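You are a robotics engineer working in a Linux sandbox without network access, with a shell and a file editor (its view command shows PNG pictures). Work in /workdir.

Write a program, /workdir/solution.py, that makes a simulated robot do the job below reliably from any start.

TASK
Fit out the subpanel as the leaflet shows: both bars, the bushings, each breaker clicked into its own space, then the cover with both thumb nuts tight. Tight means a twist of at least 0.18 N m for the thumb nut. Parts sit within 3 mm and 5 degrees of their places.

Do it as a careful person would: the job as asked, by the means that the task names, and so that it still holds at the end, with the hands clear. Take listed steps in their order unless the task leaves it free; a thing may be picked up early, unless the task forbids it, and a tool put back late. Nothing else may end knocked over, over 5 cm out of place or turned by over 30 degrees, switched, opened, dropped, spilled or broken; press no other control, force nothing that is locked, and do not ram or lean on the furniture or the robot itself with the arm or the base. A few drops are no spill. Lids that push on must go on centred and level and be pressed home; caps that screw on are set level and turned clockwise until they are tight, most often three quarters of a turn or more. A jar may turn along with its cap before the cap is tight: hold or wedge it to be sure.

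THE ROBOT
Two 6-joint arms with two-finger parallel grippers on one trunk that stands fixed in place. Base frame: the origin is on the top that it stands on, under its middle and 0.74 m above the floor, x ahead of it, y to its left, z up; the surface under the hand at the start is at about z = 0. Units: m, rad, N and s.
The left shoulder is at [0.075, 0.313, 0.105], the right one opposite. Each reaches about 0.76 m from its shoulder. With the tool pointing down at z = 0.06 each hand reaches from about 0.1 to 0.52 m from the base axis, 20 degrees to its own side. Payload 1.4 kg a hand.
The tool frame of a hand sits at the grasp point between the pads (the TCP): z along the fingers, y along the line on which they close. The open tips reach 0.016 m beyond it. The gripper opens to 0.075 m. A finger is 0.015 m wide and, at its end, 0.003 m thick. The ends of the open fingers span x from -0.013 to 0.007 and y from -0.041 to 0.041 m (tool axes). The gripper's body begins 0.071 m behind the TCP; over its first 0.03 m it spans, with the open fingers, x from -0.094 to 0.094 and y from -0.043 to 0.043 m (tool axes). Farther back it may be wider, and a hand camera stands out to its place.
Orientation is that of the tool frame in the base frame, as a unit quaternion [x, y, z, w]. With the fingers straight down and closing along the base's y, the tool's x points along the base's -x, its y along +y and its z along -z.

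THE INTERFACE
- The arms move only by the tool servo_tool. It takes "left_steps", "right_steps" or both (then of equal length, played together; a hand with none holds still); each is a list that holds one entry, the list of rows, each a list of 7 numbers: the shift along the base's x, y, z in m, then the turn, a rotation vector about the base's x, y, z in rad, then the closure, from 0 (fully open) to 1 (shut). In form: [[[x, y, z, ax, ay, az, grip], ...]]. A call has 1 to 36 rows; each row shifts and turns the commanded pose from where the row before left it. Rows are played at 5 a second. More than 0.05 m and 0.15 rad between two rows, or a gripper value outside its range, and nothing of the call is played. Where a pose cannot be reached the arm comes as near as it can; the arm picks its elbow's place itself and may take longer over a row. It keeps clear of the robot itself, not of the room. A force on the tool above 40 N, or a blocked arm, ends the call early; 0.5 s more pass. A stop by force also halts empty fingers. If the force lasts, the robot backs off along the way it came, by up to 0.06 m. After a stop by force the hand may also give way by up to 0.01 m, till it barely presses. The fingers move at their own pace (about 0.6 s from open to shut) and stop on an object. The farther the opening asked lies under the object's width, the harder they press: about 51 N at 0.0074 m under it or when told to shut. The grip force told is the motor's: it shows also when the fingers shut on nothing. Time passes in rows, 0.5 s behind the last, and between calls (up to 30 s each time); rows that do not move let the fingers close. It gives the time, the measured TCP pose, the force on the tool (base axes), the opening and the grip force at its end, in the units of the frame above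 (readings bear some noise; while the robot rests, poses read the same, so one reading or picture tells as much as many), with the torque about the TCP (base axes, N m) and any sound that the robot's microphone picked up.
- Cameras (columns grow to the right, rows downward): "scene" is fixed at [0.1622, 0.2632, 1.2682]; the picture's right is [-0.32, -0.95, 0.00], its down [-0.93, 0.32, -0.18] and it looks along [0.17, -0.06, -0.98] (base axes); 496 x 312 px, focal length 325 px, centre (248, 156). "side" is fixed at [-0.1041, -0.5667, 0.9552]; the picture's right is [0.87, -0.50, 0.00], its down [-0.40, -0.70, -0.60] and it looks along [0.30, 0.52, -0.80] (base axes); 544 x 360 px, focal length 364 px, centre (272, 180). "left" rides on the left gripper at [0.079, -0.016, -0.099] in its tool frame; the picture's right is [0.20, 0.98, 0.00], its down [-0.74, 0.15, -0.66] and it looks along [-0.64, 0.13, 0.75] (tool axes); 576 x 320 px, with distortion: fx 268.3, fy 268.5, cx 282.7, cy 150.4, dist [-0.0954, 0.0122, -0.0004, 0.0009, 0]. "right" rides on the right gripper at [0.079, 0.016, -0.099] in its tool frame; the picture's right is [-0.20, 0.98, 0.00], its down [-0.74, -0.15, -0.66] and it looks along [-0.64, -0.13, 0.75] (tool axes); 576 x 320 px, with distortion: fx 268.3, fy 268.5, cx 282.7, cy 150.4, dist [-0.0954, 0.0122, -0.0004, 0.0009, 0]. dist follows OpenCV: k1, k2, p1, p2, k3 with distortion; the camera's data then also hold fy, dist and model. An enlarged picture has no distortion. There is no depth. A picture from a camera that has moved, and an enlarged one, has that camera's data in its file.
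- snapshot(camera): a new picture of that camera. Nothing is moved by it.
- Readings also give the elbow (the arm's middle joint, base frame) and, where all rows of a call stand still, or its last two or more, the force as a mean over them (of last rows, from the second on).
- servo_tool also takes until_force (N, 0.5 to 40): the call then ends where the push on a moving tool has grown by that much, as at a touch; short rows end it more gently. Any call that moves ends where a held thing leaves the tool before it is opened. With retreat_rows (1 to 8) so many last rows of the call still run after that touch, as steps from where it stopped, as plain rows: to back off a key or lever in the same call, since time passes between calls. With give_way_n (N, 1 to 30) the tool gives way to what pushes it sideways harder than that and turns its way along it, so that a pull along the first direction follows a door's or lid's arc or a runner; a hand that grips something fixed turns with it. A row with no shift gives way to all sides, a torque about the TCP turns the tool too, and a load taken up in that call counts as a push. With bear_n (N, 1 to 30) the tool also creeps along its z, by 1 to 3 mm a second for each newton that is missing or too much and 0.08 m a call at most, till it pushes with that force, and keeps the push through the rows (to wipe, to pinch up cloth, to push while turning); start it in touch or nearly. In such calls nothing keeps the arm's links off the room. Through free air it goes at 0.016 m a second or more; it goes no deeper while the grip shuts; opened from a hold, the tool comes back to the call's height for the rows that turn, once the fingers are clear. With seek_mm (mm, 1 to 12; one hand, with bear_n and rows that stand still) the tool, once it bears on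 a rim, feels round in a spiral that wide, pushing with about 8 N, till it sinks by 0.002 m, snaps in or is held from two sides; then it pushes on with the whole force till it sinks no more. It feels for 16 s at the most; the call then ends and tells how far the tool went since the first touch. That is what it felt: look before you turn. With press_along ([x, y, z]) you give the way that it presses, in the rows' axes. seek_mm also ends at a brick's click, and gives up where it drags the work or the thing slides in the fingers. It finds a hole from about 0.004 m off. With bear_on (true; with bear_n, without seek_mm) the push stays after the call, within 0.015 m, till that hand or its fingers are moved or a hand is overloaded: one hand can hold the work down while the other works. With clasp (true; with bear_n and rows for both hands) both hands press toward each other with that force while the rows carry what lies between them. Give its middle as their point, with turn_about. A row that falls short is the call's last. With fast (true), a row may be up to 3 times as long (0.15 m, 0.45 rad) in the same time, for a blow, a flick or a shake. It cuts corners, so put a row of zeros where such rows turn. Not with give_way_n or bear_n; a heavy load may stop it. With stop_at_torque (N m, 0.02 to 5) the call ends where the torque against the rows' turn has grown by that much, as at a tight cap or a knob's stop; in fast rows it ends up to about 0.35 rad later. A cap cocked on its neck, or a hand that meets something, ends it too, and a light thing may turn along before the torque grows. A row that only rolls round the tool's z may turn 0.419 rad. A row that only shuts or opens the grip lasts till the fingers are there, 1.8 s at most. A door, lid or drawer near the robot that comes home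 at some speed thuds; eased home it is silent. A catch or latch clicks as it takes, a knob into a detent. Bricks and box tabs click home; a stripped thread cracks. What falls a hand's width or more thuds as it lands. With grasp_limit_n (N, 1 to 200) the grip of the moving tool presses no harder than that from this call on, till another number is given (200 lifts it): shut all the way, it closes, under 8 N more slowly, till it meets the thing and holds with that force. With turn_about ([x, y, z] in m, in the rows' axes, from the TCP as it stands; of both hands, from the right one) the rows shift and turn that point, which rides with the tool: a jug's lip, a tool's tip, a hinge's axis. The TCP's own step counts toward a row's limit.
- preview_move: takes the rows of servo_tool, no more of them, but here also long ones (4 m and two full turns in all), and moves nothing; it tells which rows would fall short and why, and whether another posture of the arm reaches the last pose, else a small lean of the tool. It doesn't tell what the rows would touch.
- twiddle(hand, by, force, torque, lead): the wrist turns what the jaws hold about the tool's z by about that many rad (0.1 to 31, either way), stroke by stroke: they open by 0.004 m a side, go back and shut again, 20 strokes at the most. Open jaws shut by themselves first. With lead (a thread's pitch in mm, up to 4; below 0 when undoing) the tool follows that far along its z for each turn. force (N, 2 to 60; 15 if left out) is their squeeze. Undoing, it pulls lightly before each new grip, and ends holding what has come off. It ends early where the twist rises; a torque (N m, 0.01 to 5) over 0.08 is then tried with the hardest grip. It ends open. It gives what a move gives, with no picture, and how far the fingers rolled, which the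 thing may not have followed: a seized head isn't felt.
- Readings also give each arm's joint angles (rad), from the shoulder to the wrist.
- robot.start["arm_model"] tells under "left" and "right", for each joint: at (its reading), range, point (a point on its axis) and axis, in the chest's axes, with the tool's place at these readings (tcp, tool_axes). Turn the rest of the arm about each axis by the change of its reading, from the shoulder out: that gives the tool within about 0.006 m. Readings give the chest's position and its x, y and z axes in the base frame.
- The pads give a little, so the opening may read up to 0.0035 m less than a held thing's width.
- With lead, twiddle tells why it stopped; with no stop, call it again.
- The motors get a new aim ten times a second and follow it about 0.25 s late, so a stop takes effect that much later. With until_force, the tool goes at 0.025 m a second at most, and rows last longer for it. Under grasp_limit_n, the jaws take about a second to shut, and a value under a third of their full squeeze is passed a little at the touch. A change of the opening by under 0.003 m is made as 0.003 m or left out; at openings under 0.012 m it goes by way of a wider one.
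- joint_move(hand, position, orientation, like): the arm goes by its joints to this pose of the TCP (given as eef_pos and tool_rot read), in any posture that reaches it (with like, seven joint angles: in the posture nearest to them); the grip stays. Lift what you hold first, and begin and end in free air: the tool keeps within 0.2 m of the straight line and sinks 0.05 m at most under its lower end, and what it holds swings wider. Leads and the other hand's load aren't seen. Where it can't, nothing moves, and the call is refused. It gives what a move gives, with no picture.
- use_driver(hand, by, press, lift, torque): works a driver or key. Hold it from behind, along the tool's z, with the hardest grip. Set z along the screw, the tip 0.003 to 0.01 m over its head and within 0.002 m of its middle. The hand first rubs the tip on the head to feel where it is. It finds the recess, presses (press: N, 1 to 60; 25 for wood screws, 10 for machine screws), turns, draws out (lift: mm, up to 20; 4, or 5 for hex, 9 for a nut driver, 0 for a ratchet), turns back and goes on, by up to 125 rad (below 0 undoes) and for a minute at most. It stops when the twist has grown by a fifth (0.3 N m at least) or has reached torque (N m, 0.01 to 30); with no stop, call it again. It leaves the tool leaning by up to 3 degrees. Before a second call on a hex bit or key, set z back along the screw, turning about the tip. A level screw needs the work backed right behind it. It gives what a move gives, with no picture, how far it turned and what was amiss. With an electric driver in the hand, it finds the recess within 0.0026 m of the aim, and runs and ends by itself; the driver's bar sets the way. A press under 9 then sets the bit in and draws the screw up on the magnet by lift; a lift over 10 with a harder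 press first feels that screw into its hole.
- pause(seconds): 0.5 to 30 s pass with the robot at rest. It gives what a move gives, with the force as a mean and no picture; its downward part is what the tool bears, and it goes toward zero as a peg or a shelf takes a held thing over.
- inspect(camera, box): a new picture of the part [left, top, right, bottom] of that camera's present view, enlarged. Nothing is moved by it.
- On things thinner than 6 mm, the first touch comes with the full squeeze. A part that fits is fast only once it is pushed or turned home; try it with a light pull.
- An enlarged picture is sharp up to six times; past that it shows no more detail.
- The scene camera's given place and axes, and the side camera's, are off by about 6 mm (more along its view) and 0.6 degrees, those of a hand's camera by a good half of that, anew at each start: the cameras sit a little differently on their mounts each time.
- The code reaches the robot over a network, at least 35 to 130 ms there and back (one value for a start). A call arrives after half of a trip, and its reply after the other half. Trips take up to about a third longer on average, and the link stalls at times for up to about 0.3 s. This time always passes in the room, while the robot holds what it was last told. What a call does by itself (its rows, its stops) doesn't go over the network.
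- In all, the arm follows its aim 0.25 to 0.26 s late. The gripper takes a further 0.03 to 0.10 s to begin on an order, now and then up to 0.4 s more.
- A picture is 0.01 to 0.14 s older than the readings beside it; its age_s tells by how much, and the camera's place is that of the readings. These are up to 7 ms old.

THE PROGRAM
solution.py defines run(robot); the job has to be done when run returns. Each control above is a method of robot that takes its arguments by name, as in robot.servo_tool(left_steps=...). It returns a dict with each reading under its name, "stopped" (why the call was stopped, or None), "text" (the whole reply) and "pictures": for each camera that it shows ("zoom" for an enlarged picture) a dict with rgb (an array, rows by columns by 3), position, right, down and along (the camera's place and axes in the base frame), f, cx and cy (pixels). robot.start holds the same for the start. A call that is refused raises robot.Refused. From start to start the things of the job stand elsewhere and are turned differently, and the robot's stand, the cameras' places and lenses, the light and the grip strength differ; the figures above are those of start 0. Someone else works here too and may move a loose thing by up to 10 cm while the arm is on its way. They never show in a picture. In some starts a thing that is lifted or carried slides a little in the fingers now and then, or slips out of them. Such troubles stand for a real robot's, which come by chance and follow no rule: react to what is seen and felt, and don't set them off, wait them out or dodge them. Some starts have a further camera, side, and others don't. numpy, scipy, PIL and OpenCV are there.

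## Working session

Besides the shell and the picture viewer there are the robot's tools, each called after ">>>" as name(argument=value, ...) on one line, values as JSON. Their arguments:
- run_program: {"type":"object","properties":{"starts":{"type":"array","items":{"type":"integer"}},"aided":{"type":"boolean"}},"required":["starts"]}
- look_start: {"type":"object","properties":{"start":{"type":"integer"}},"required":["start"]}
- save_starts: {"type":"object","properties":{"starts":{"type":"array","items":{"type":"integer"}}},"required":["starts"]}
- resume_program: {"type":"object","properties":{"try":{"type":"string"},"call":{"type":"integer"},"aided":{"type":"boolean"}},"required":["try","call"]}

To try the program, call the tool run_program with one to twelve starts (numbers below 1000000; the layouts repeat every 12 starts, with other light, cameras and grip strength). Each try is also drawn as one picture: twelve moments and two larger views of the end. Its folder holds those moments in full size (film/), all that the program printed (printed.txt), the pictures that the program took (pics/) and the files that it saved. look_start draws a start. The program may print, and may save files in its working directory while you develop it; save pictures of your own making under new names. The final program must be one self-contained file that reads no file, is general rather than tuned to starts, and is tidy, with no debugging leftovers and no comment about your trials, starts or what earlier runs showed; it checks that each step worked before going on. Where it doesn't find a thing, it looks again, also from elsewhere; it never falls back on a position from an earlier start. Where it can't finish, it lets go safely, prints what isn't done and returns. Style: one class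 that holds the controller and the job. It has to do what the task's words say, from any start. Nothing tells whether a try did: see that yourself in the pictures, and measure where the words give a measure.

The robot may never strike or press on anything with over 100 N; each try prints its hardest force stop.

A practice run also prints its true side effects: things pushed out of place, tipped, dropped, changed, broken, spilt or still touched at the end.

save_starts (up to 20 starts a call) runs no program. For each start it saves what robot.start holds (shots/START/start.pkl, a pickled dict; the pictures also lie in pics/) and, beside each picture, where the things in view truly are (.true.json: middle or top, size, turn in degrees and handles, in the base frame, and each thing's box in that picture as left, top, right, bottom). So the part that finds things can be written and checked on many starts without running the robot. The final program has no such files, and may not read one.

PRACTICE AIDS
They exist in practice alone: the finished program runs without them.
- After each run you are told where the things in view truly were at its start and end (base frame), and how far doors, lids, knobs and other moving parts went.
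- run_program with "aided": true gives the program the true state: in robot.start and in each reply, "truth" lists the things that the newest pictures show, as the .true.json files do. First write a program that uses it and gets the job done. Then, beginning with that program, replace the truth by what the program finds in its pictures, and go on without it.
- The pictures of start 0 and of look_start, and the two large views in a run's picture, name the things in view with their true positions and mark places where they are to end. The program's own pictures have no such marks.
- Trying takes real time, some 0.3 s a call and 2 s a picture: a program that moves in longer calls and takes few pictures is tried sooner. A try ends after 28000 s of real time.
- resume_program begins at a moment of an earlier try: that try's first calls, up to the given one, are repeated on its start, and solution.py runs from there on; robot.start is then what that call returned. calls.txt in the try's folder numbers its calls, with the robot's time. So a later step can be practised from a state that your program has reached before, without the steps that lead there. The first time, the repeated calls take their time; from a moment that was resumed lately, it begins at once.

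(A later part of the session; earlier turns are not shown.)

```bash
cd /workdir; wc -l src/*.py dev/*.py; cat src/a_base.py src/b_shapes.py
```

```text
   162 src/a_base.py
   200 src/b_shapes.py
   166 src/c_view.py
   236 src/d_find.py
   231 src/e_body.py
   229 src/f_sense.py
   269 src/g_move.py
   160 src/h_job.py
    29 dev/cal1.py
    22 dev/cal2.py
  1653 dev/core.py
    17 dev/dl.py
    10 dev/ed.py
    79 dev/harness.py
    20 dev/kin0.py
    42 dev/lib0.py
    28 dev/mbox.py
    14 dev/mbox2.py
    19 dev/mbox3.py
    25 dev/mfing.py
     6 dev/mk.py
    37 dev/mparts.py
     7 dev/ortho.py
     8 dev/ov.py
    38 dev/t_col.py
    28 dev/t_find.py
    42 dev/t_plan.py
    13 dev/t_plan2.py
   154 dev/vis0.py
     7 dev/x1.py
    20 dev/x2.py
    18 dev/x3.py
    30 dev/x_collect.py
  4019 total
"""Fit out a subpanel with two arms: bars, bushings, breakers, cover and thumb nuts."""
from types import SimpleNamespace as NS

import cv2
import numpy as np
from scipy.spatial.transform import Rotation

cv2.setNumThreads(1)
inv, norm, rad = np.linalg.inv, np.linalg.norm, np.radians
MM = 0.001
HANDS = ("left", "right")
UP = np.array([0.0, 0.0, 1.0])


# ---------------------------------------------------------------- rigid motions

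def rot(vector):
    return cv2.Rodrigues(np.asarray(vector, float))[0]


def rotvec(T):
    return Rotation.from_matrix(T[..., :3, :3]).as_rotvec()


def pose(p=(0, 0, 0), R=None):
    T = np.eye(4)
    T[:3, 3] = p
    if R is not None:
        T[:3, :3] = R
    return T


def turn(axis, angle):
    """Rotation about x, y or z (0, 1, 2) as 4 x 4; the angle may be an array."""
    angle = np.asarray(angle, float)
    T = np.zeros(angle.shape + (4, 4))
    i, j = (axis + 1) % 3, (axis + 2) % 3
    T[..., axis, axis] = T[..., 3, 3] = 1
    T[..., i, i] = T[..., j, j] = np.cos(angle)
    T[..., j, i] = np.sin(angle)
    T[..., i, j] = -T[..., j, i]
    return T


def rx(degrees):
    return turn(0, rad(degrees))


def ry(degrees):
    return turn(1, rad(degrees))


def rz(degrees):
    return turn(2, rad(degrees))


def mm(x=0, y=0, z=0):
    return pose(np.array([x, y, z]) * MM)


def twist(x):
    return pose(x[:3], rot(x[3:6]))


def untwist(T):
    return np.r_[T[:3, 3], rotvec(T)]


def apply(T, points):
    return points @ np.swapaxes(T[..., :3, :3], -1, -2) + (T[:3, 3] if T.ndim == 2 else T[..., None, :3, 3])


def shifted(T, shift):
    T = T.copy()
    T[..., :3, 3] += shift
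    return T


def distance(A, B):
    """Shift (m) and turn (degrees) between two poses."""
    return norm(A[:3, 3] - B[:3, 3]), np.degrees(norm(rotvec(inv(A) @ B)))


def between(A, B, share):
    return pose(A[:3, 3] + share * (B[:3, 3] - A[:3, 3]), rot(share * rotvec(B @ inv(A))) @ A[:3, :3])


def spread(*sizes):
    """A covariance of poses from three shifts (mm) and three turns (degrees)."""
    return np.diag(np.array(sizes) * np.repeat([MM, rad(1)], 3)) ** 2


# ---------------------------------------------------------------- the arm

SHOULDER_OUT, SHOULDER_UP = 0.02, 0.105
UPPER_ARM, FOREARM, FOREARM_BEND, WRIST_LINK = 0.264, 0.25224, 0.2402, 0.074
WRIST_TO_TCP = np.array([0.044, 0.0, 0.1663])
JOINT_LOW = np.array([-2.58, -1.536, 0.035, -1.536, -1.536, -2.059])
JOINT_HIGH = np.array([2.58, 2.059, 3.054, 1.536, 1.536, 2.059])
DOWN, RAISED = ry(180), (-0.2, 1.5, 1.3)


def links(base, q):
    """Frames of the six links for joint angles q (..., 6); the last one is the tool."""
    q = np.asarray(q, float)
    steps = ((2, q[..., 0], (base[0], base[1], 0)),
             (1, q[..., 1], (SHOULDER_OUT, 0, SHOULDER_UP)),
             (1, q[..., 2] - FOREARM_BEND, (0, 0, UPPER_ARM)),
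             (1, q[..., 3] + FOREARM_BEND, (0, 0, FOREARM)),
             (0, q[..., 4], (0, 0, WRIST_LINK)),
             (2, q[..., 5], (0, 0, 0)))
    frames, T = [], np.eye(4)
    for axis, angle, offset in steps:
        T = T @ pose(offset) @ turn(axis, angle)
        frames.append(T)
    return frames + [T @ pose(WRIST_TO_TCP)]


def forward(base, q):
    return links(base, q)[-1]


def inverse(base, T, offsets=0):
    """Joint angles for tool poses T, and how far (rad) they stay from the limits."""
    R = T[..., :3, :3]
    wrist = T[..., :3, 3] - R @ WRIST_TO_TCP
    x, y = wrist[..., 0] - base[0], wrist[..., 1] - base[1]
    q1 = np.arctan2(y, x)
    c, s = np.cos(q1), np.sin(q1)
    across = c[..., None] * R[..., 1, :] - s[..., None] * R[..., 0, :]
    pitch = np.arctan2(c * R[..., 0, 2] + s * R[..., 1, 2], R[..., 2, 2]) % (2 * np.pi)
    out = np.hypot(x, y) - SHOULDER_OUT - WRIST_LINK * np.sin(pitch)
    up = wrist[..., 2] - SHOULDER_UP - WRIST_LINK * np.cos(pitch)
    cosine = (out ** 2 + up ** 2 - UPPER_ARM ** 2 - FOREARM ** 2) / (2 * UPPER_ARM * FOREARM)
    elbow = np.arccos(np.clip(cosine, -1, 1))
    q2 = np.arctan2(out, up) - np.arctan2(FOREARM * np.sin(elbow), UPPER_ARM + FOREARM * np.cos(elbow))
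    q3 = elbow + FOREARM_BEND
    q = np.stack([q1, q2, q3, pitch - q2 - q3, -np.arcsin(np.clip(across[..., 2], -1, 1)),
                  np.arctan2(across[..., 0], across[..., 1])], -1)
    margin = np.minimum(q - offsets - JOINT_LOW, JOINT_HIGH - q + offsets).min(-1)
    return q, np.minimum(margin, (0.97 - cosine) * 2)


# What is learnt about an arm: its joints' offsets and give, the camera's seat, the error that is left, the load.
OFFSETS, GIVE, MOUNT, LOCAL, LOAD = slice(0, 6), slice(6, 10), slice(10, 16), slice(16, 22), 22
LOCAL_SPREAD = spread(0.6, 0.6, 0.6, 0.25, 0.25, 0.25)
ARM_GUESS = np.r_[np.zeros(6), rad([0.11, 0.3, 0.8, 0.4]), np.zeros(13)]
ARM_DOUBT = np.diag(np.r_[rad([1.6] * 6 + [0.08, 0.12, 0.3, 0.2]) ** 2, np.diag(spread(2.5, 2.5, 2.5, 0.3, 0.3, 0.3)),
                          np.diag(LOCAL_SPREAD), 0])


def bend(base, q, learnt):
    """How far (rad) the joints truly stand from their readings."""
    frames = links(base, q)
    at = [T[:3, 3] for T in frames]
    masses = [(1, (at[1] + at[2]) / 2, 1.2), (2, (at[2] + at[3]) / 2, 1.0), (3, at[4], 0.5),
              (4, at[5] + 0.066 * frames[5][:3, 2], 0.9), (4, at[6], learnt[LOAD])]
    torques = []
    for joint, axis in ((1, 1), (2, 1), (3, 1), (4, 0)):
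        x, y, _ = sum(mass * (centre - at[joint]) for link, centre, mass in masses if link >= joint)
        torques.append(9.8 * (x * frames[joint][1, axis] - y * frames[joint][0, axis]))
    return learnt[OFFSETS] + np.r_[0, learnt[GIVE] * torques, 0]


# ---------------------------------------------------------------- shapes (sizes in mm)

def prism(outline, low, high, axis=2):
    """Corners (m) of a convex outline drawn out along an axis."""
    outline = np.array(outline, float)
    ends = [np.c_[outline, np.full(len(outline), h)] for h in (low, high)]
    return np.roll(np.vstack(ends), axis + 1, 1) * MM


def block(x0, x1, y0, y1, z0, z1):
    return prism([(x0, y0), (x1, y0), (x1, y1), (x0, y1)], z0, z1)


def ring(x, y, radius, corners=12):
    a = np.arange(corners) * 2 * np.pi / corners
    return np.c_[x + radius * np.cos(a), y + radius * np.sin(a)]


def faces(solid):
    """Outward normals of a prism's sides, then of its two ends."""
    k = len(solid) // 2
    sides = np.cross(np.roll(solid[:k], -1, 0) - solid[:k], solid[k:] - solid[:k])
    sides *= np.sign(((solid[:k] - solid.mean(0)) * sides).sum(1))[:, None]
    along = solid[k] - solid[0]
    normals = np.vstack([sides, along, -along])
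    return normals / norm(normals, axis=1)[:, None]


def planes(solid):
    k, normals = len(solid) // 2, faces(solid)
    return np.c_[normals, -(normals * solid[list(range(k)) + [k, 0]]).sum(1)]


def inside(hulls, points):
    return np.any([(points @ p[:, :3].T + p[:, 3]).max(1) < 0 for p in hulls], 0)


def shape(solids, marks=(), step=2.0, patch=4.0, mirror=False):
    """Points on the edges and faces of coloured prisms. Of a mark, only the far end shows.

    The upright faces of a mirror-like thing take on the table's colour, so they count for less.
    """
    hulls = [planes(s) for s, _ in solids]
    edges, spots = [], []
    for index, (solid, colour) in enumerate(list(solids) + list(marks)):
        k, N, flat = len(solid) // 2, faces(solid), index >= len(solids)
        for i in range(k):
            j = (i + 1) % k
            lines = [(k + i, k + j, N[k] if flat else N[i], N[k])]
            if not flat:
                lines += [(i, j, N[i], N[k + 1]), (i, k + i, N[i], N[(i - 1) % k])]
            for a, b, n1, n2 in lines:
                along = solid[b] - solid[a]
                count = max(1, round(norm(along) / (step * MM)))
                edges += [np.r_[solid[a] + along * t, along / norm(along), n1, n2, flat]
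                          for t in (np.arange(count) + 0.5) / count]
        if colour and not flat:
            hull = planes(solid)
            for plane, corner in zip(hull, solid[list(range(k)) + [k, 0]]):
                on = solid[np.abs(solid @ plane[:3] + plane[3]) < 1e-6]
                u = (on[1] - on[0]) / norm(on[1] - on[0])
                axes = np.array([u, np.cross(plane[:3], u)])
                low, high = ((on - corner) @ axes.T).min(0), ((on - corner) @ axes.T).max(0)
                counts = np.maximum(1, np.round((high - low) / (patch * MM))).astype(int)
                grid = np.stack(np.meshgrid(*[(np.arange(n) + 0.5) / n for n in counts]), -1).reshape(-1, 2)
                points = corner + (low + grid * (high - low)) @ axes
                points = points[inside([hull], points - 1e-5 * plane[:3]) & ~inside(hulls, points + 1e-4 * plane[:3])]
                tint = np.full(len(points), COLOURS.index(colour))
                for mark, other in marks:
                    if other and faces(mark)[-2] @ plane[:3] > 0.9:
                        tint[inside([planes(mark)], points - 1e-4 * plane[:3])] = COLOURS.index(other)
                area = np.prod((high - low) / counts) * (0.1 if mirror and abs(plane[2]) < 0.5 else 1)
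                spots += [np.r_[p, plane[:3], area, t] for p, t in zip(points, tint)]
    E, S = np.array(edges), np.array(spots)
    P, N1, N2, flat = E[:, :3], E[:, 6:9], E[:, 9:12], E[:, 12] > 0
    one, two, both = (inside(hulls, P + 1e-4 * d) for d in (N1 - N2, N2 - N1, N1 + N2))
    E = E[flat | ~(one | two | both) | ((one ^ two) & both)]
    corners = np.vstack([s for s, _ in solids])
    if mirror:
        E = E[(E[:, 2] > 14 * MM) | (np.arange(len(E)) % 3 == 0)]
    return NS(solids=[s for s, _ in solids], hulls=hulls, corners=corners,
              centre=(corners.min(0) + corners.max(0)) / 2,
              edge=E[:, :3], along=E[:, 3:6], side1=E[:, 6:9], side2=E[:, 9:12],
              rounded=((E[:, 6:9] * E[:, 9:12]).sum(1) > 0.8) & (E[:, 12] == 0),
              spot=S[:, :3], facing=S[:, 3:6], area=S[:, 6], tint=S[:, 7].astype(int))


COLOURS = ["wood", "dark", "grey", "white", "red", "orange", "yellow", "blue", "brass", "brown", "any"]
PITCH, RAIL_X, RAIL_TOP, RIM = 25.4, 26.0, 11.2, 61.2
BAR_X, BAR_Y, BAR_SEAT = -51.0, 58.0, 25.2
WALL_X, NOTCHES, NOTCH_SEAT = -93.5, (70.0, 0.0, -70.0), 33.0
POST_X, POST_Y, POST_TOP = -35.0, 126.0, 75.1


def box_shape():
    steel = [block(-95, 95, -145, 145, 0, 3), block(92, 95, -145, 145, 3, RIM), block(-95, -92, -145, 145, 3, 39.3)]
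    cuts = [-145, -82, -58, -12, 12, 58, 82, 145]
    steel += [block(-95, -92, cuts[i], cuts[i + 1], 39.3, RIM) for i in (0, 2, 4, 6)]
    dark, small = [block(RAIL_X - 44, RAIL_X + 44, -109, 109, 3, RAIL_TOP)], []
    for s in (-1, 1):
        steel.append(block(-92, 92, s * 142, s * 145, 3, RIM))
        lip = [(RAIL_TOP, 37.5), (17.1, 37.5), (21.2, 40.5), (21.2, 44), (RAIL_TOP, 44)]
        dark.append(prism([(z, RAIL_X + s * x) for z, x in lip], -109, 109, 1))
        small.append(block(BAR_X - 7.8, BAR_X + 7.8, s * BAR_Y - 45.8, s * BAR_Y + 45.8, 3, BAR_SEAT))
        small += [prism(ring(BAR_X, s * BAR_Y + y, 2.8), BAR_SEAT, 35.2) for y in (-32, 32)]
        small += [prism(ring(POST_X, s * POST_Y, 6.5, 16), 3, 60.3), prism(ring(POST_X, s * POST_Y, 3), 60.3, POST_TOP)]
    for y in (np.arange(8) - 3.5) * PITCH:
        small += [block(40, 56, y - 0.9, y + 0.9, RAIL_TOP, 22.2), block(-4, 8, y - 0.9, y + 0.9, RAIL_TOP, 21.1)]
    return shape([(s, "any") for s in steel] + [(s, "dark") for s in dark] + [(s, None) for s in small],
                 step=3.0, patch=12.0)


def breaker_shape(colour, poles):
    half = poles * PITCH / 2 - 0.4
    solids = [(block(-37, 37, -half, half, 13, 46), "dark"), (block(-20, 20, 0.1 - half, half - 0.1, 46, 60), colour)]
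    middles = (np.arange(poles) - (poles - 1) / 2) * PITCH
    for y in middles:
        solids.append((block(2.7, 10.7, y - 6, y + 6, 60, 69), "dark"))
    for s in (-1, 1):
        foot = [(3.1 + middles[-1], 0), (half - 2, 0), (half, 3), (half, 13), (1.5 + middles[-1], 13), (1.5 + middles[-1], 4)]
        solids.append((prism([(s * y, z) for y, z in foot], -37, 37, 0), "dark"))
    if poles > 1:
        solids.append((block(-37, 37, -11, 11, 0, 13), "dark"))
    return shape(solids, [(prism(ring(-28.5, y, 3.5, 6), 46, 48), None) for y in middles])


def bushing_shape():
    solids = [(block(-11.5, 11.5, -2, 2, 6.5, 26), "red")]
    solids += [(prism([(s * 3.7, 0), (s * 8, 0), (s * 8, 26), (s * 2, 26), (s * 2, 4)], -16, 16, 0), "red") for s in (-1, 1)]
    return shape(solids, [(prism(ring(14, 0, 6.1, 16), 0, s * 8, 1), "dark") for s in (-1, 1)], step=1.5, patch=3.0)


def bar_shape(colour):
    screws = [(prism(ring(x, 0, 2.9, 8), 15, 17.6), None) for x in range(-20, 21, 10)]
    holes = [(prism(ring(x, 0, 3.6), 0, 15), "dark") for x in (-32, 32)]
    return shape([(block(-45, 45, -7, 7, 0, 15), colour)] + screws, holes, step=1.5, patch=3.5, mirror=colour == "grey")


def nut_shape():
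    return shape([(prism(ring(0, 0, 12.5, 32), 0, 15), "grey")], [(prism(ring(0, 0, 3.2, 16), 0, 15), "dark")],
                 patch=2.5, mirror=True)


def cover_shape():
    sheet = [block(-97, 4.5, -147, 147, 0, 2), block(47.6, 97, -147, 147, 0, 2),
             block(4.5, 47.6, 103.7, 147, 0, 2), block(4.5, 47.6, -147, -103.7, 0, 2), block(-14, -6, -30, 30, 2, 22)]
    marks = [(prism(ring(POST_X, s * POST_Y, 4), 0, 2), None) for s in (-1, 1)]
    marks += [(block(-78.6, -44.7, -55, 55, 0, 2), "white"), (block(-63.7, -44.7, -55, 55, 0, 2), "red")]
    return shape([(s, "grey") for s in sheet], marks, step=3.0, patch=9.0)


def leaflet_shape():
    return shape([(prism([(1, -96), (264, 42), (263, 44), (0, -94)], -210, 210, 1), "any")], step=8.0, patch=22.0)


def carton_shape():
    return shape([(block(-45, 45, -65, 65, 0, 70), "brown")], step=4.0, patch=12.0)


def resting(s, turned):
    """The pose of a shape that lies on the table, turned so, with its middle over the origin."""
    corners = apply(turned, s.corners)
    return shifted(turned, -np.r_[apply(turned, s.centre)[:2], corners[:, 2].min()])


def settled(k, T):
    """The nearest pose in which a thing lies flat on the table."""
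    rest = max(k.rests, key=lambda r: r[2, :3] @ T[2, :3])
    R = T[:3, :3] @ rest[:3, :3].T
    return shifted(turn(2, np.arctan2(R[1, 0] - R[0, 1], R[0, 0] + R[1, 1])) @ rest, apply(T, k.shape.centre) * [1, 1, 0])


def kind(name, s, key, size, rests=(), usual=(0,), symmetry=360, cap=None):
    """A sort of thing: its shape, main colour and rough size (mm), and the ways it can lie."""
    def yaws(rest, step):
        if name in ("box", "leaflet"):
            return range(-42, 43, step)
        return range(0, symmetry if rest == 0 else 360 if cap or name == "bushing" else 180, step)
    rests = [resting(s, turned) for turned in (np.eye(4), *rests)]
    if name == "cover":
        rests = [shifted(rests[0], 10 * MM * UP)]
    return NS(name=name, family=name.split()[-1], shape=s, key=key, size=size * MM, symmetry=symmetry, cap=cap,
              rests=rests, usual=usual, yaws=yaws)


KINDS = {k.name: k for k in [
    kind("box", box_shape(), "dark", 200),
    kind("cover", cover_shape(), "grey", 200),
    kind("leaflet", leaflet_shape(), "white", 260),
    kind("carton", carton_shape(), "brown", 100, symmetry=180),
    *[kind(colour + " breaker", breaker_shape(colour, poles), "dark", 50, (rx(90), rx(-90), ry(90), ry(-90)), (1, 2), cap=colour)
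      for colour, poles in (("orange", 2), ("yellow", 1), ("blue", 1), ("white", 1))],
    kind("bushing", bushing_shape(), "red", 22, (rx(90), rx(180), ry(90)), symmetry=180),
    kind("ground bar", bar_shape("brass"), "brass", 30, (rx(90), rx(-90), rx(180)), symmetry=180),
    kind("neutral bar", bar_shape("grey"), "grey", 30, (rx(90), rx(-90), rx(180)), symmetry=180),
    kind("nut", nut_shape(), "grey", 22, (rx(90),), symmetry=1)]}
MASS = {"cover": 0.5, "breaker": 0.12, "bar": 0.1}
SLAB = shape([(block(-97, 97, -147, 147, 0, 20), "grey")], step=50, patch=50)
```

```bash
cd /workdir; cat src/c_view.py src/d_find.py
```

```text
# ---------------------------------------------------------------- pictures

def view(picture, place=None):
    """An undistorted picture with its camera; place overrides where the camera is said to be."""
    if place is None:
        axes = np.c_[picture["right"], picture["down"], picture["along"]]
        place = pose(picture["position"], Rotation.from_matrix(axes).as_matrix())
    rgb = np.asarray(picture["rgb"])
    return NS(rgb=rgb, T=place, f=picture["f"], c=np.array([picture["cx"], picture["cy"]]) - 0.5,
              grey=cv2.GaussianBlur(np.sqrt(rgb.astype(np.float32) + 10) * 20, (0, 0), 0.8),
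              blind=np.zeros(rgb.shape[:2], np.uint8), strokes={}, odds=None)


def pixels(v, points):
    X = apply(inv(v.T), points)
    return v.c + v.f * X[..., :2] / np.maximum(X[..., 2:], 1e-3)


def on_level(v, uv, height):
    """Where the rays of pixels meet a level plane."""
    rays = np.concatenate([(uv - v.c) / v.f, np.ones(uv.shape[:-1] + (1,))], -1) @ v.T[:3, :3].T
    return v.T[:3, 3] + rays * (height - v.T[2, 3]) / np.minimum(rays[..., 2:], -1e-3)


def paint(image, v, points, value=1):
    """Fill the outline that a convex body has in a picture."""
    points = points[apply(inv(v.T), points)[:, 2] > 0.01]
    if len(points) > 2:
        corners = np.round(pixels(v, points).clip(-5000, 5000)).astype(np.int32)
        cv2.fillConvexPoly(image, cv2.convexHull(corners), value)


def hidden(hulls, eye, points):
    rays = points - eye
    end = 1 - 0.6 * MM / norm(rays, axis=1)
    out = np.zeros(len(points), bool)
    for hull in hulls:
        rate = rays @ hull[:, :3].T
        with np.errstate(divide="ignore", invalid="ignore"):
            t = -(hull[:, :3] @ eye + hull[:, 3] + 5e-5) / rate
        enter, leave = np.where(rate < 0, t, 0).max(1), np.where(rate > 0, t, 9).min(1)
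        out |= (enter < leave) & (enter < end) & (leave > 0)
    return out


def in_sight(v, s, T, points, facing, others=()):
    """Indices of a shape's points that face the camera and that nothing covers."""
    world = apply(T, points)
    uv = pixels(v, world)
    i = np.flatnonzero(facing & (uv > 3).all(1) & (uv < np.array(v.blind.shape[::-1]) - 4).all(1))
    i = i[v.blind[uv[i, 1].astype(int), uv[i, 0].astype(int)] == 0]
    for other, place in [(s, T), *others]:
        back = inv(place)
        i = i[~hidden(other.hulls, apply(back, v.T[:3, 3]), apply(back, world[i]))]
    return i


def seen_edges(v, s, T, others=()):
    rays = apply(inv(T), v.T[:3, 3]) - s.edge
    one, two = (rays * s.side1).sum(1) > 0, (rays * s.side2).sum(1) > 0
    return in_sight(v, s, T, s.edge, np.where(s.rounded, one ^ two, one | two), others)


def edge_normals(v, s, T, i):
    uv = pixels(v, apply(T, s.edge[i]))
    t = pixels(v, apply(T, s.edge[i] + 1e-4 * s.along[i])) - uv
    t /= norm(t, axis=1)[:, None] + 1e-12
    return uv, np.c_[-t[:, 1], t[:, 0]]


def steps_across(v, uv, n, reach):
    """Offsets and strengths of the changes in colour on short lines across edges."""
    k = np.arange(-reach - 1, reach + 1.01, 0.5)
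    profile = 0
    for aside in (-1.5, 0, 1.5):
        grid = ((uv + aside * np.c_[n[:, 1], -n[:, 0]])[:, None] + k[:, None] * n[:, None]).astype(np.float32)
        profile = profile + cv2.remap(v.grey, grid[..., 0], grid[..., 1], cv2.INTER_LINEAR,
                                      borderMode=cv2.BORDER_REPLICATE) / 3
    change = norm(profile[:, 2:] - profile[:, :-2], axis=2)
    before, here, after = change[:, :-2], change[:, 1:-1], change[:, 2:]
    peak = (here >= before) & (here > after)
    offset = k[2:-2] + 0.25 * (before - after) / np.minimum(before - 2 * here + after, -1e-6)
    return np.where(peak, offset, 99), np.where(peak, here, 0)


def about(centre, x):
    """A shift and a turn about a point."""
    R = rot(x[3:])
    return pose(centre + x[:3] - R @ centre, R)


def apart(s, T, old):
    """The shift and the turn about its middle that bring a shape from an old pose to T."""
    return np.r_[apply(T, s.centre) - apply(old, s.centre), rotvec(T @ inv(old))]


def lever(arm):
    """How a point moves with a shift and a turn about another that lies an arm's length before it."""
    return np.block([[np.eye(3), np.cross(arm, np.eye(3))], [np.zeros((3, 3)), np.eye(3)]])


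def pixel_rates(v, points, centre):
    """How the pixels of points move (n, 2, 6) with a shift and a turn about a centre."""
    X = apply(inv(v.T), points)
    pull = (np.eye(2, 3) - X[:, :2, None] / X[:, 2:, None] * UP) * v.f / X[:, 2:, None] @ v.T[:3, :3].T
    return np.concatenate([pull, np.cross((points - centre)[:, None], pull)], -1)


def fit(v, s, T, doubt, reaches=(8, 5, 3, 2), others=(), prior=None):
    """Pull a shape's edges onto the picture's. doubt: the covariance of how far it may be from the prior."""
    prior, weight = T if prior is None else prior, inv(doubt)
    for reach in reaches:
        i = seen_edges(v, s, T, others)
        if len(i) < 12:
            return NS(T=T, match=0.0, count=0, info=np.zeros((6, 6)))
        uv, n = edge_normals(v, s, T, i)
        offset, strength = steps_across(v, uv, n, reach)
        trust, rows = strength ** 2 / (strength ** 2 + 49), np.arange(len(i))
        for again in range(4):
            world, centre = apply(T, s.edge[i]), apply(T, s.centre)
            now = ((pixels(v, world) - uv) * n).sum(1)
            scale = max(reach / (1.5 + again), 0.7)
            j = (trust * np.sqrt(strength + 5) / (1 + ((offset - now[:, None]) / scale) ** 2)).argmax(1)
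            miss = offset[rows, j] - now
            w = trust[rows, j] / (1 + (miss / scale) ** 2) ** 2 / 4
            J = (n[:, :, None] * pixel_rates(v, world, centre)).sum(1)
            info = J.T @ (J * w[:, None])
            T = about(centre, np.linalg.solve(info + weight, J.T @ (w * miss) - weight @ apart(s, T, prior))) @ T
    return NS(T=T, match=float((trust[rows, j] * (np.abs(miss) < 1.2)).mean()), count=len(i), info=info)


def strokes(v, blur):
    """For eight directions, how clearly the picture has an edge across them."""
    if blur not in v.strokes:
        gx, gy = cv2.Sobel(v.grey, cv2.CV_32F, 1, 0) / 8, cv2.Sobel(v.grey, cv2.CV_32F, 0, 1) / 8
        xx, xy, yy = (gx * gx).sum(2), (gx * gy).sum(2), (gy * gy).sum(2)
        maps = []
        for a in np.arange(8) * np.pi / 8:
            share = (np.cos(a) ** 2 * xx + np.sin(2 * a) * xy + np.sin(a) ** 2 * yy) / (xx + yy + 40)
            maps.append(cv2.GaussianBlur((share * share * share * (v.blind == 0)).astype(np.float32), (0, 0), blur))
        v.strokes[blur] = np.array(maps)
    return v.strokes[blur]


def lookup(maps, layer, uv):
    at = np.rint(uv).astype(int)
    return maps[layer, at[..., 1].clip(0, maps.shape[1] - 1), at[..., 0].clip(0, maps.shape[2] - 1)]


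def edge_scores(v, s, T, shifts, others=(), blur=1.5):
    """How well a shape's edges lie on the picture's, for each of some shifts."""
    i = seen_edges(v, s, T, others)
    if len(i) < 12:
        return np.zeros(len(shifts))
    i = i[::max(1, len(i) // 200)]
    _, n = edge_normals(v, s, T, i)
    layer = np.round(np.arctan2(n[:, 1], n[:, 0]) * 8 / np.pi).astype(int) % 8
    return lookup(strokes(v, blur), layer, pixels(v, apply(T, s.edge[i]) + shifts[:, None])).mean(1)


def grid(reach, step, axes=((1, 0, 0), (0, 1, 0))):
    """Shifts (m) on a square grid in a plane; reach and step in mm."""
    k = np.arange(-int(reach / step), int(reach / step) + 1) * step * MM
    return np.stack(np.meshgrid(k, k), -1).reshape(-1, 2) @ np.array(axes, float)


# ---------------------------------------------------------------- finding things on the table

# Logarithms of brightness, red / green and blue / green against the wood: mean, then spread.
TONES = [("wood", (0.0, 0.0, 0.0), (0.05, 0.015, 0.033)), ("wood", (-0.15, 0.02, -0.04), (0.13, 0.022, 0.045)),
         ("dark", (-0.70, -0.02, 0.08), (0.20, 0.04, 0.07)), ("grey", (-0.06, -0.05, 0.10), (0.17, 0.025, 0.04)),
         ("white", (0.17, -0.04, 0.08), (0.10, 0.03, 0.05)), ("red", (-0.70, 0.70, 0.0), (0.25, 0.20, 0.10)),
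         ("orange", (-0.25, 0.32, -0.50), (0.20, 0.08, 0.16)), ("yellow", (0.0, 0.03, -0.72), (0.22, 0.06, 0.20)),
         ("blue", (-0.35, -0.32, 0.46), (0.22, 0.12, 0.14)), ("brass", (-0.32, 0.15, -0.50), (0.22, 0.05, 0.15)),
         ("brown", (-0.22, 0.11, -0.21), (0.20, 0.035, 0.06))]
ALIKE = [("grey", "white"), ("yellow", "brass")]


def bare_wood(v, tone):
    """The tone that the bare table has across a picture."""
    small = tone[2::4, 2::4]
    uv = np.stack(np.meshgrid(np.arange(small.shape[1]), np.arange(small.shape[0])), -1) * 4.0 + 2
    place = on_level(v, uv, 0.0)
    table = (v.blind[2::4, 2::4] == 0) & (np.abs(place[..., 0] - 0.3) < 0.36) & (np.abs(place[..., 1]) < 0.95)
    if table.sum() < 100:
        table[:] = True
    warmth = small[..., 1] - small[..., 2]
    light = table & (small[..., 0] > np.percentile(small[table][:, 0], 80) - 0.4)
    near = light & (warmth >= np.percentile(warmth[light], 50))
    wood = np.zeros_like(small) + np.median(small[near], 0)
    span = float(np.sqrt(table.sum()))
    for blur, width in ((span / 4, 2.0), (span / 7, 1.5), (span / 12, 1.2), (span / 20, 1.0)):
        off = (small - wood) / width
        near = (v.blind[2::4, 2::4] == 0) & (np.abs(off) < [0.15, 0.04, 0.08]).all(-1) & (off[..., 2] - off[..., 1] < 0.06 / width)
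        near = near.astype(np.float32) * np.where(table, 1, 0.3).astype(np.float32)
        wood += (cv2.GaussianBlur((small - wood) * near[..., None], (0, 0), blur)
                 / (cv2.GaussianBlur(near, (0, 0), blur)[..., None] + 0.05))
    return cv2.resize(wood, tone.shape[1::-1])


def read_colours(v):
    """For each colour and pixel, how strongly the pixel speaks for it (1) or against it (-1)."""
    logs = np.log(cv2.GaussianBlur(v.rgb.astype(np.float32), (0, 0), 0.8) + 4)
    tone = np.dstack([logs[..., 1], logs[..., 0] - logs[..., 1], logs[..., 2] - logs[..., 1]])
    tone -= bare_wood(v, tone)
    like = np.zeros((len(COLOURS),) + tone.shape[:2], np.float32)
    for colour, mean, width in TONES:
        far = sum(((tone[..., k] - mean[k]) / width[k]) ** 2 for k in range(3))
        like[COLOURS.index(colour)] += (1 + far / 8) ** -5.5 / np.prod(width) ** 0.5
    like /= like.sum(0) + 1e-9
    for pair in ALIKE:
        both = [COLOURS.index(c) for c in pair]
        like[both] = like[both].sum(0)
    like[COLOURS.index("any")] = 1 - like[0]
    v.odds = (like - like[0]) * (v.blind == 0)
    v.odds[0] = -v.odds[COLOURS.index("any")]
    change = (cv2.Sobel(v.grey, cv2.CV_32F, 1, 0) ** 2 + cv2.Sobel(v.grey, cv2.CV_32F, 0, 1) ** 2).sum(2) / 64
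    v.sharp = change / (change + 100)


def blot(v, bodies, grow=0):
    """Take convex bodies out of a picture."""
    mask = np.zeros_like(v.blind)
    for body in bodies:
        paint(mask, v, body)
    mask = cv2.dilate(mask, np.ones((2 * grow + 1,) * 2, np.uint8))
    v.blind |= mask
    for maps in [v.odds] * (v.odds is not None) + list(v.strokes.values()):
        maps[:, mask > 0] = 0


def solids_of(thing):
    return [apply(thing.T, solid) for solid in thing.kind.shape.solids]


def facing_spots(v, s, T, most=150):
    """Places, colours and shares of the points on a shape's near faces."""
    rays = apply(inv(T), v.T[:3, 3]) - s.spot
    area = s.area * (rays * s.facing).sum(1) / norm(rays, axis=1)
    i = np.flatnonzero(area > 0.05 * s.area)
    i = i[np.argsort((i * 0.618034) % 1)[:most]]
    return apply(T, s.spot[i]), s.tint[i], area[i] / area[i].sum()


def around(v, k, T):
    """Points on the table just outside a thing's outline."""
    outline = cv2.convexHull(pixels(v, apply(T, k.shape.corners)).astype(np.float32))[:, 0]
    outline = np.vstack([outline, outline[:1]])
    length = np.r_[0, np.cumsum(norm(np.diff(outline, axis=0), axis=1))]
    at = np.linspace(0, length[-1], 40, endpoint=False)
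    points = on_level(v, np.c_[np.interp(at, length, outline[:, 0]), np.interp(at, length, outline[:, 1])], 0.0)
    along = np.roll(points, -1, 0) - np.roll(points, 1, 0)
    out = np.cross(along, UP) / (norm(along, axis=1)[:, None] + 1e-9)
    return points + out * np.sign(((points - points.mean(0)) * out).sum()) * (3 * MM + 0.06 * k.size)


def colour_scores(v, k, T, shifts):
    points, tint, share = facing_spots(v, k.shape, T)
    return (lookup(v.odds, tint, pixels(v, points + shifts[:, None])) @ share
            + 0.4 * lookup(v.odds, 0, pixels(v, around(v, k, T) + shifts[:, None])).mean(1))


def judge(v, k, T, others=()):
    """How well a thing explains the picture, by colour and edges, and how much of it shows."""
    s, eye = k.shape, apply(inv(T), v.T[:3, 3])
    area = s.area * ((eye - s.spot) * s.facing).sum(1) / norm(eye - s.spot, axis=1)
    front = np.flatnonzero(area > 0)
    front = front[~hidden(s.hulls, eye, s.spot[front])]
    i = in_sight(v, s, T, s.spot, area > 0, others)
    found = NS(kind=k, T=T, shown=area[i].sum() / max(area[front].sum(), 1e-9), colour=0.0, cap=0.0, edges=0.0, score=0.0)
    if len(i) >= 8:
        odds = lookup(v.odds, s.tint[i], pixels(v, apply(T, s.spot[i])))
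        cap = s.tint[i] == COLOURS.index(k.cap or ("dark" if k.name in ("nut", "neutral bar") else k.key))
        found.colour = float(odds @ area[i] / area[i].sum())
        found.cap = float(odds[cap].mean()) if cap.any() else 0.0
        found.edges = fit(v, s, T, spread(*[0.2] * 6), (2,), others).match
        bare = lookup(v.odds, 0, pixels(v, around(v, k, T))).mean()
        found.score = 0.5 * found.colour + 0.2 * found.cap + 0.2 * bare + 1.5 * found.edges + 0.2 * min(found.shown, 0.7)
    return found


def level_spread(k):
    """How far a thing on the table may be from a first guess; the cover can lie aslant on its stand."""
    return spread(*{"cover": (8, 8, 6, 2.5, 2.5, 8), "leaflet": (8, 8, 3, 0.5, 1, 4)}.get(k.name, (6, 6, 0.5, 0.3, 0.3, 8)))


def polish(v, k, T, reach, swing):
    """The best fit within some mm and degrees of a pose on the table."""
    s, shifts = k.shape, grid(reach, reach / 4)
    blur = max(1.5, round(reach / 10 * MM * v.f / norm(v.T[:3, 3] - T[:3, 3])))
    trials = [about(apply(T, s.centre), np.r_[0, 0, 0, 0, 0, rad(a)]) @ T for a in np.linspace(-swing, swing, 5)]
    scores = np.array([0.5 * colour_scores(v, k, t, shifts) + edge_scores(v, s, t, shifts, blur=blur) * blur / 1.5 for t in trials])
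    a, b = np.unravel_index(scores.argmax(), scores.shape)
    return judge(v, k, fit(v, s, shifted(trials[a], shifts[b]), level_spread(k), (2 * blur + 2, blur + 2, 2)).T)


def search_at(v, k, seed, rests):
    """The best ways for a thing to lie where its main colour shows at a pixel."""
    s, tries = k.shape, []
    reach = max(0.4 * k.size, norm(s.centre - s.corners, axis=1).max() - k.size / 2) / MM
    shifts, step = grid(reach, reach / (5 if reach < 25 else 8)), 10 if k.size < 0.1 else 6
    for r in rests:
        for yaw in k.yaws(r, step):
            T = rz(yaw) @ k.rests[r]
            T = shifted(T, on_level(v, seed, 0.0) * [1, 1, 0])
            points, tint, share = facing_spots(v, s, T)
            share = share * ((tint == COLOURS.index(k.key)) + 1e-6)
            middle = share @ points / share.sum()
            T = shifted(T, on_level(v, seed, middle[2]) - middle)
            scores = colour_scores(v, k, T, shifts)
            if k.key == "grey":
                scores += 2 * edge_scores(v, s, T, shifts)
            tries.append((scores.max(), shifted(T, shifts[scores.argmax()])))
    tries.sort(key=lambda t: -t[0])
    picked = []
    for score, T in tries:
        if score > max(0.2, 0.75 * tries[0][0]) and len(picked) < 5 and all(distance(T, o)[1] > 2.2 * step for o in picked):
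            picked.append(T)
    return [polish(v, k, T, max(reach / 5, 3), step * 0.7) for T in picked]


def seeds(v, k):
    """Pixels within the arms' reach where a thing's main colour and edges are densest, the best first."""
    size = k.size * v.f / norm(v.T[:3, 3] - on_level(v, np.array(v.blind.shape[::-1]) / 2, 0.0))
    shrink = max(1, int(size / 8))
    colour, sharp = (cv2.GaussianBlur(cv2.resize(m, None, fx=1 / shrink, fy=1 / shrink, interpolation=cv2.INTER_AREA),
                                      (0, 0), size / shrink / 3.5)
                     for m in (v.odds[COLOURS.index(k.key)].clip(0, 1), v.sharp * (v.blind == 0)))
    pale = k.key in ("grey", "white")
    dense = (colour + 0.1) * sharp if pale else colour
    rows, columns = np.nonzero((dense >= cv2.dilate(dense, np.ones((5, 5), np.uint8))) & (dense > (0.015 if pale else 0.15)))
    uv = ((np.c_[columns, rows] + 0.5) * shrink - 0.5)[np.argsort(-dense[rows, columns])]
    x, y, _ = on_level(v, uv, 0.0).T
    return uv[(x > -0.13) & (np.hypot(x - 0.06, np.abs(y) - 0.3) < 0.7 + k.size)], size


PLAUSIBLE, CERTAIN = 1.35, 1.85


def plausible(found):
    return found.score > PLAUSIBLE and found.shown > 0.35 and (found.kind.cap is None or found.cap > 0)


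def find(v, kinds, most, every_rest=False):
    """Up to so many things of these kinds, which share their main colour. Each is taken out of the picture."""
    things, doubtful, tried = [], [], []
    while len(things) < most:
        points, size = seeds(v, kinds[0])
        fresh = [p for p in points if all(norm(p - old) > size / 4 for old in tried)]
        if fresh and len(tried) < 2 * most + 8:
            tried.append(fresh[0])
            (x, y), r = fresh[0].astype(int), int(size) + 1
            for k in kinds:
                window = v.odds[COLOURS.index(k.cap or "any"), max(0, y - r):y + r, max(0, x - r):x + r]
                if (window > 0.5).sum() > 0.02 * size ** 2:
                    doubtful += search_at(v, k, fresh[0], range(len(k.rests)) if every_rest else k.usual)
            if not any(f.score > CERTAIN and plausible(f) for f in doubtful):
                continue
        doubtful = sorted(filter(plausible, doubtful), key=lambda f: -f.score)
        if not doubtful:
            break
        things.append(doubtful.pop(0))
        blot(v, solids_of(things[-1]), 12 if kinds[0].name == "leaflet" else 2)
        doubtful = [judge(v, f.kind, f.T) for f in doubtful]
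    return things


def track(v, k, T, doubt, others=()):
    """The best fit of a thing that is expected at T, give or take a covariance."""
    s, rng, starts = k.shape, np.random.default_rng(0), [T]
    i = seen_edges(v, s, T, others)
    if len(i) < 12:
        return fit(v, s, T, doubt, (2,), others)
    i = i[::max(1, len(i) // 120)]
    centre, root = apply(T, s.centre), np.linalg.cholesky(doubt)
    uv, n = edge_normals(v, s, T, i)
    layer = np.round(np.arctan2(n[:, 1], n[:, 0]) * 8 / np.pi).astype(int) % 8
    rates = pixel_rates(v, apply(T, s.edge[i]), centre) @ root
    wander = np.sqrt((rates ** 2).sum((1, 2)).mean())
    if wander > 1.2:
        points, tint, share = facing_spots(v, s, T, 80)
        spots, spot_rates = pixels(v, points), pixel_rates(v, points, centre) @ root
        draws, width = 1.5 * rng.normal(size=(int(min(150 * wander, 3000)), 6)), 1.5
        for blur in [b for b in (6, 3) if b < wander / 2] + [1.5, 1.5]:
            scores = lookup(strokes(v, blur), layer, uv + np.moveaxis(rates @ draws.T, -1, 0)).mean(1) * blur / 1.5
            if v.odds is not None:
                scores += 0.3 * lookup(v.odds, tint, spots + np.moveaxis(spot_rates @ draws.T, -1, 0)) @ share
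            best = draws[np.argsort(0.001 * (draws ** 2).sum(1) - scores)[:20]]
            width *= 0.45
            draws = np.vstack([best, np.repeat(best, 25, 0) + width * rng.normal(size=(500, 6))])
        picked = [np.zeros(6)]
        for draw in best:
            if len(picked) < 3 and all(np.sqrt(((rates @ (draw - old)) ** 2).sum(1).mean()) > 2.5 for old in picked):
                picked.append(draw)
        starts = [about(centre, root @ draw) @ T for draw in picked]
    fits = [fit(v, s, start, 4 * doubt, (5, 3, 2) if wander > 1.2 else (3, 2), others, T) for start in starts]
    for f in fits:
        off = apart(s, f.T, T)
        f.surprise = off @ np.linalg.solve(doubt, off)
    return max(fits, key=lambda f: f.match - 0.002 * f.surprise)
```

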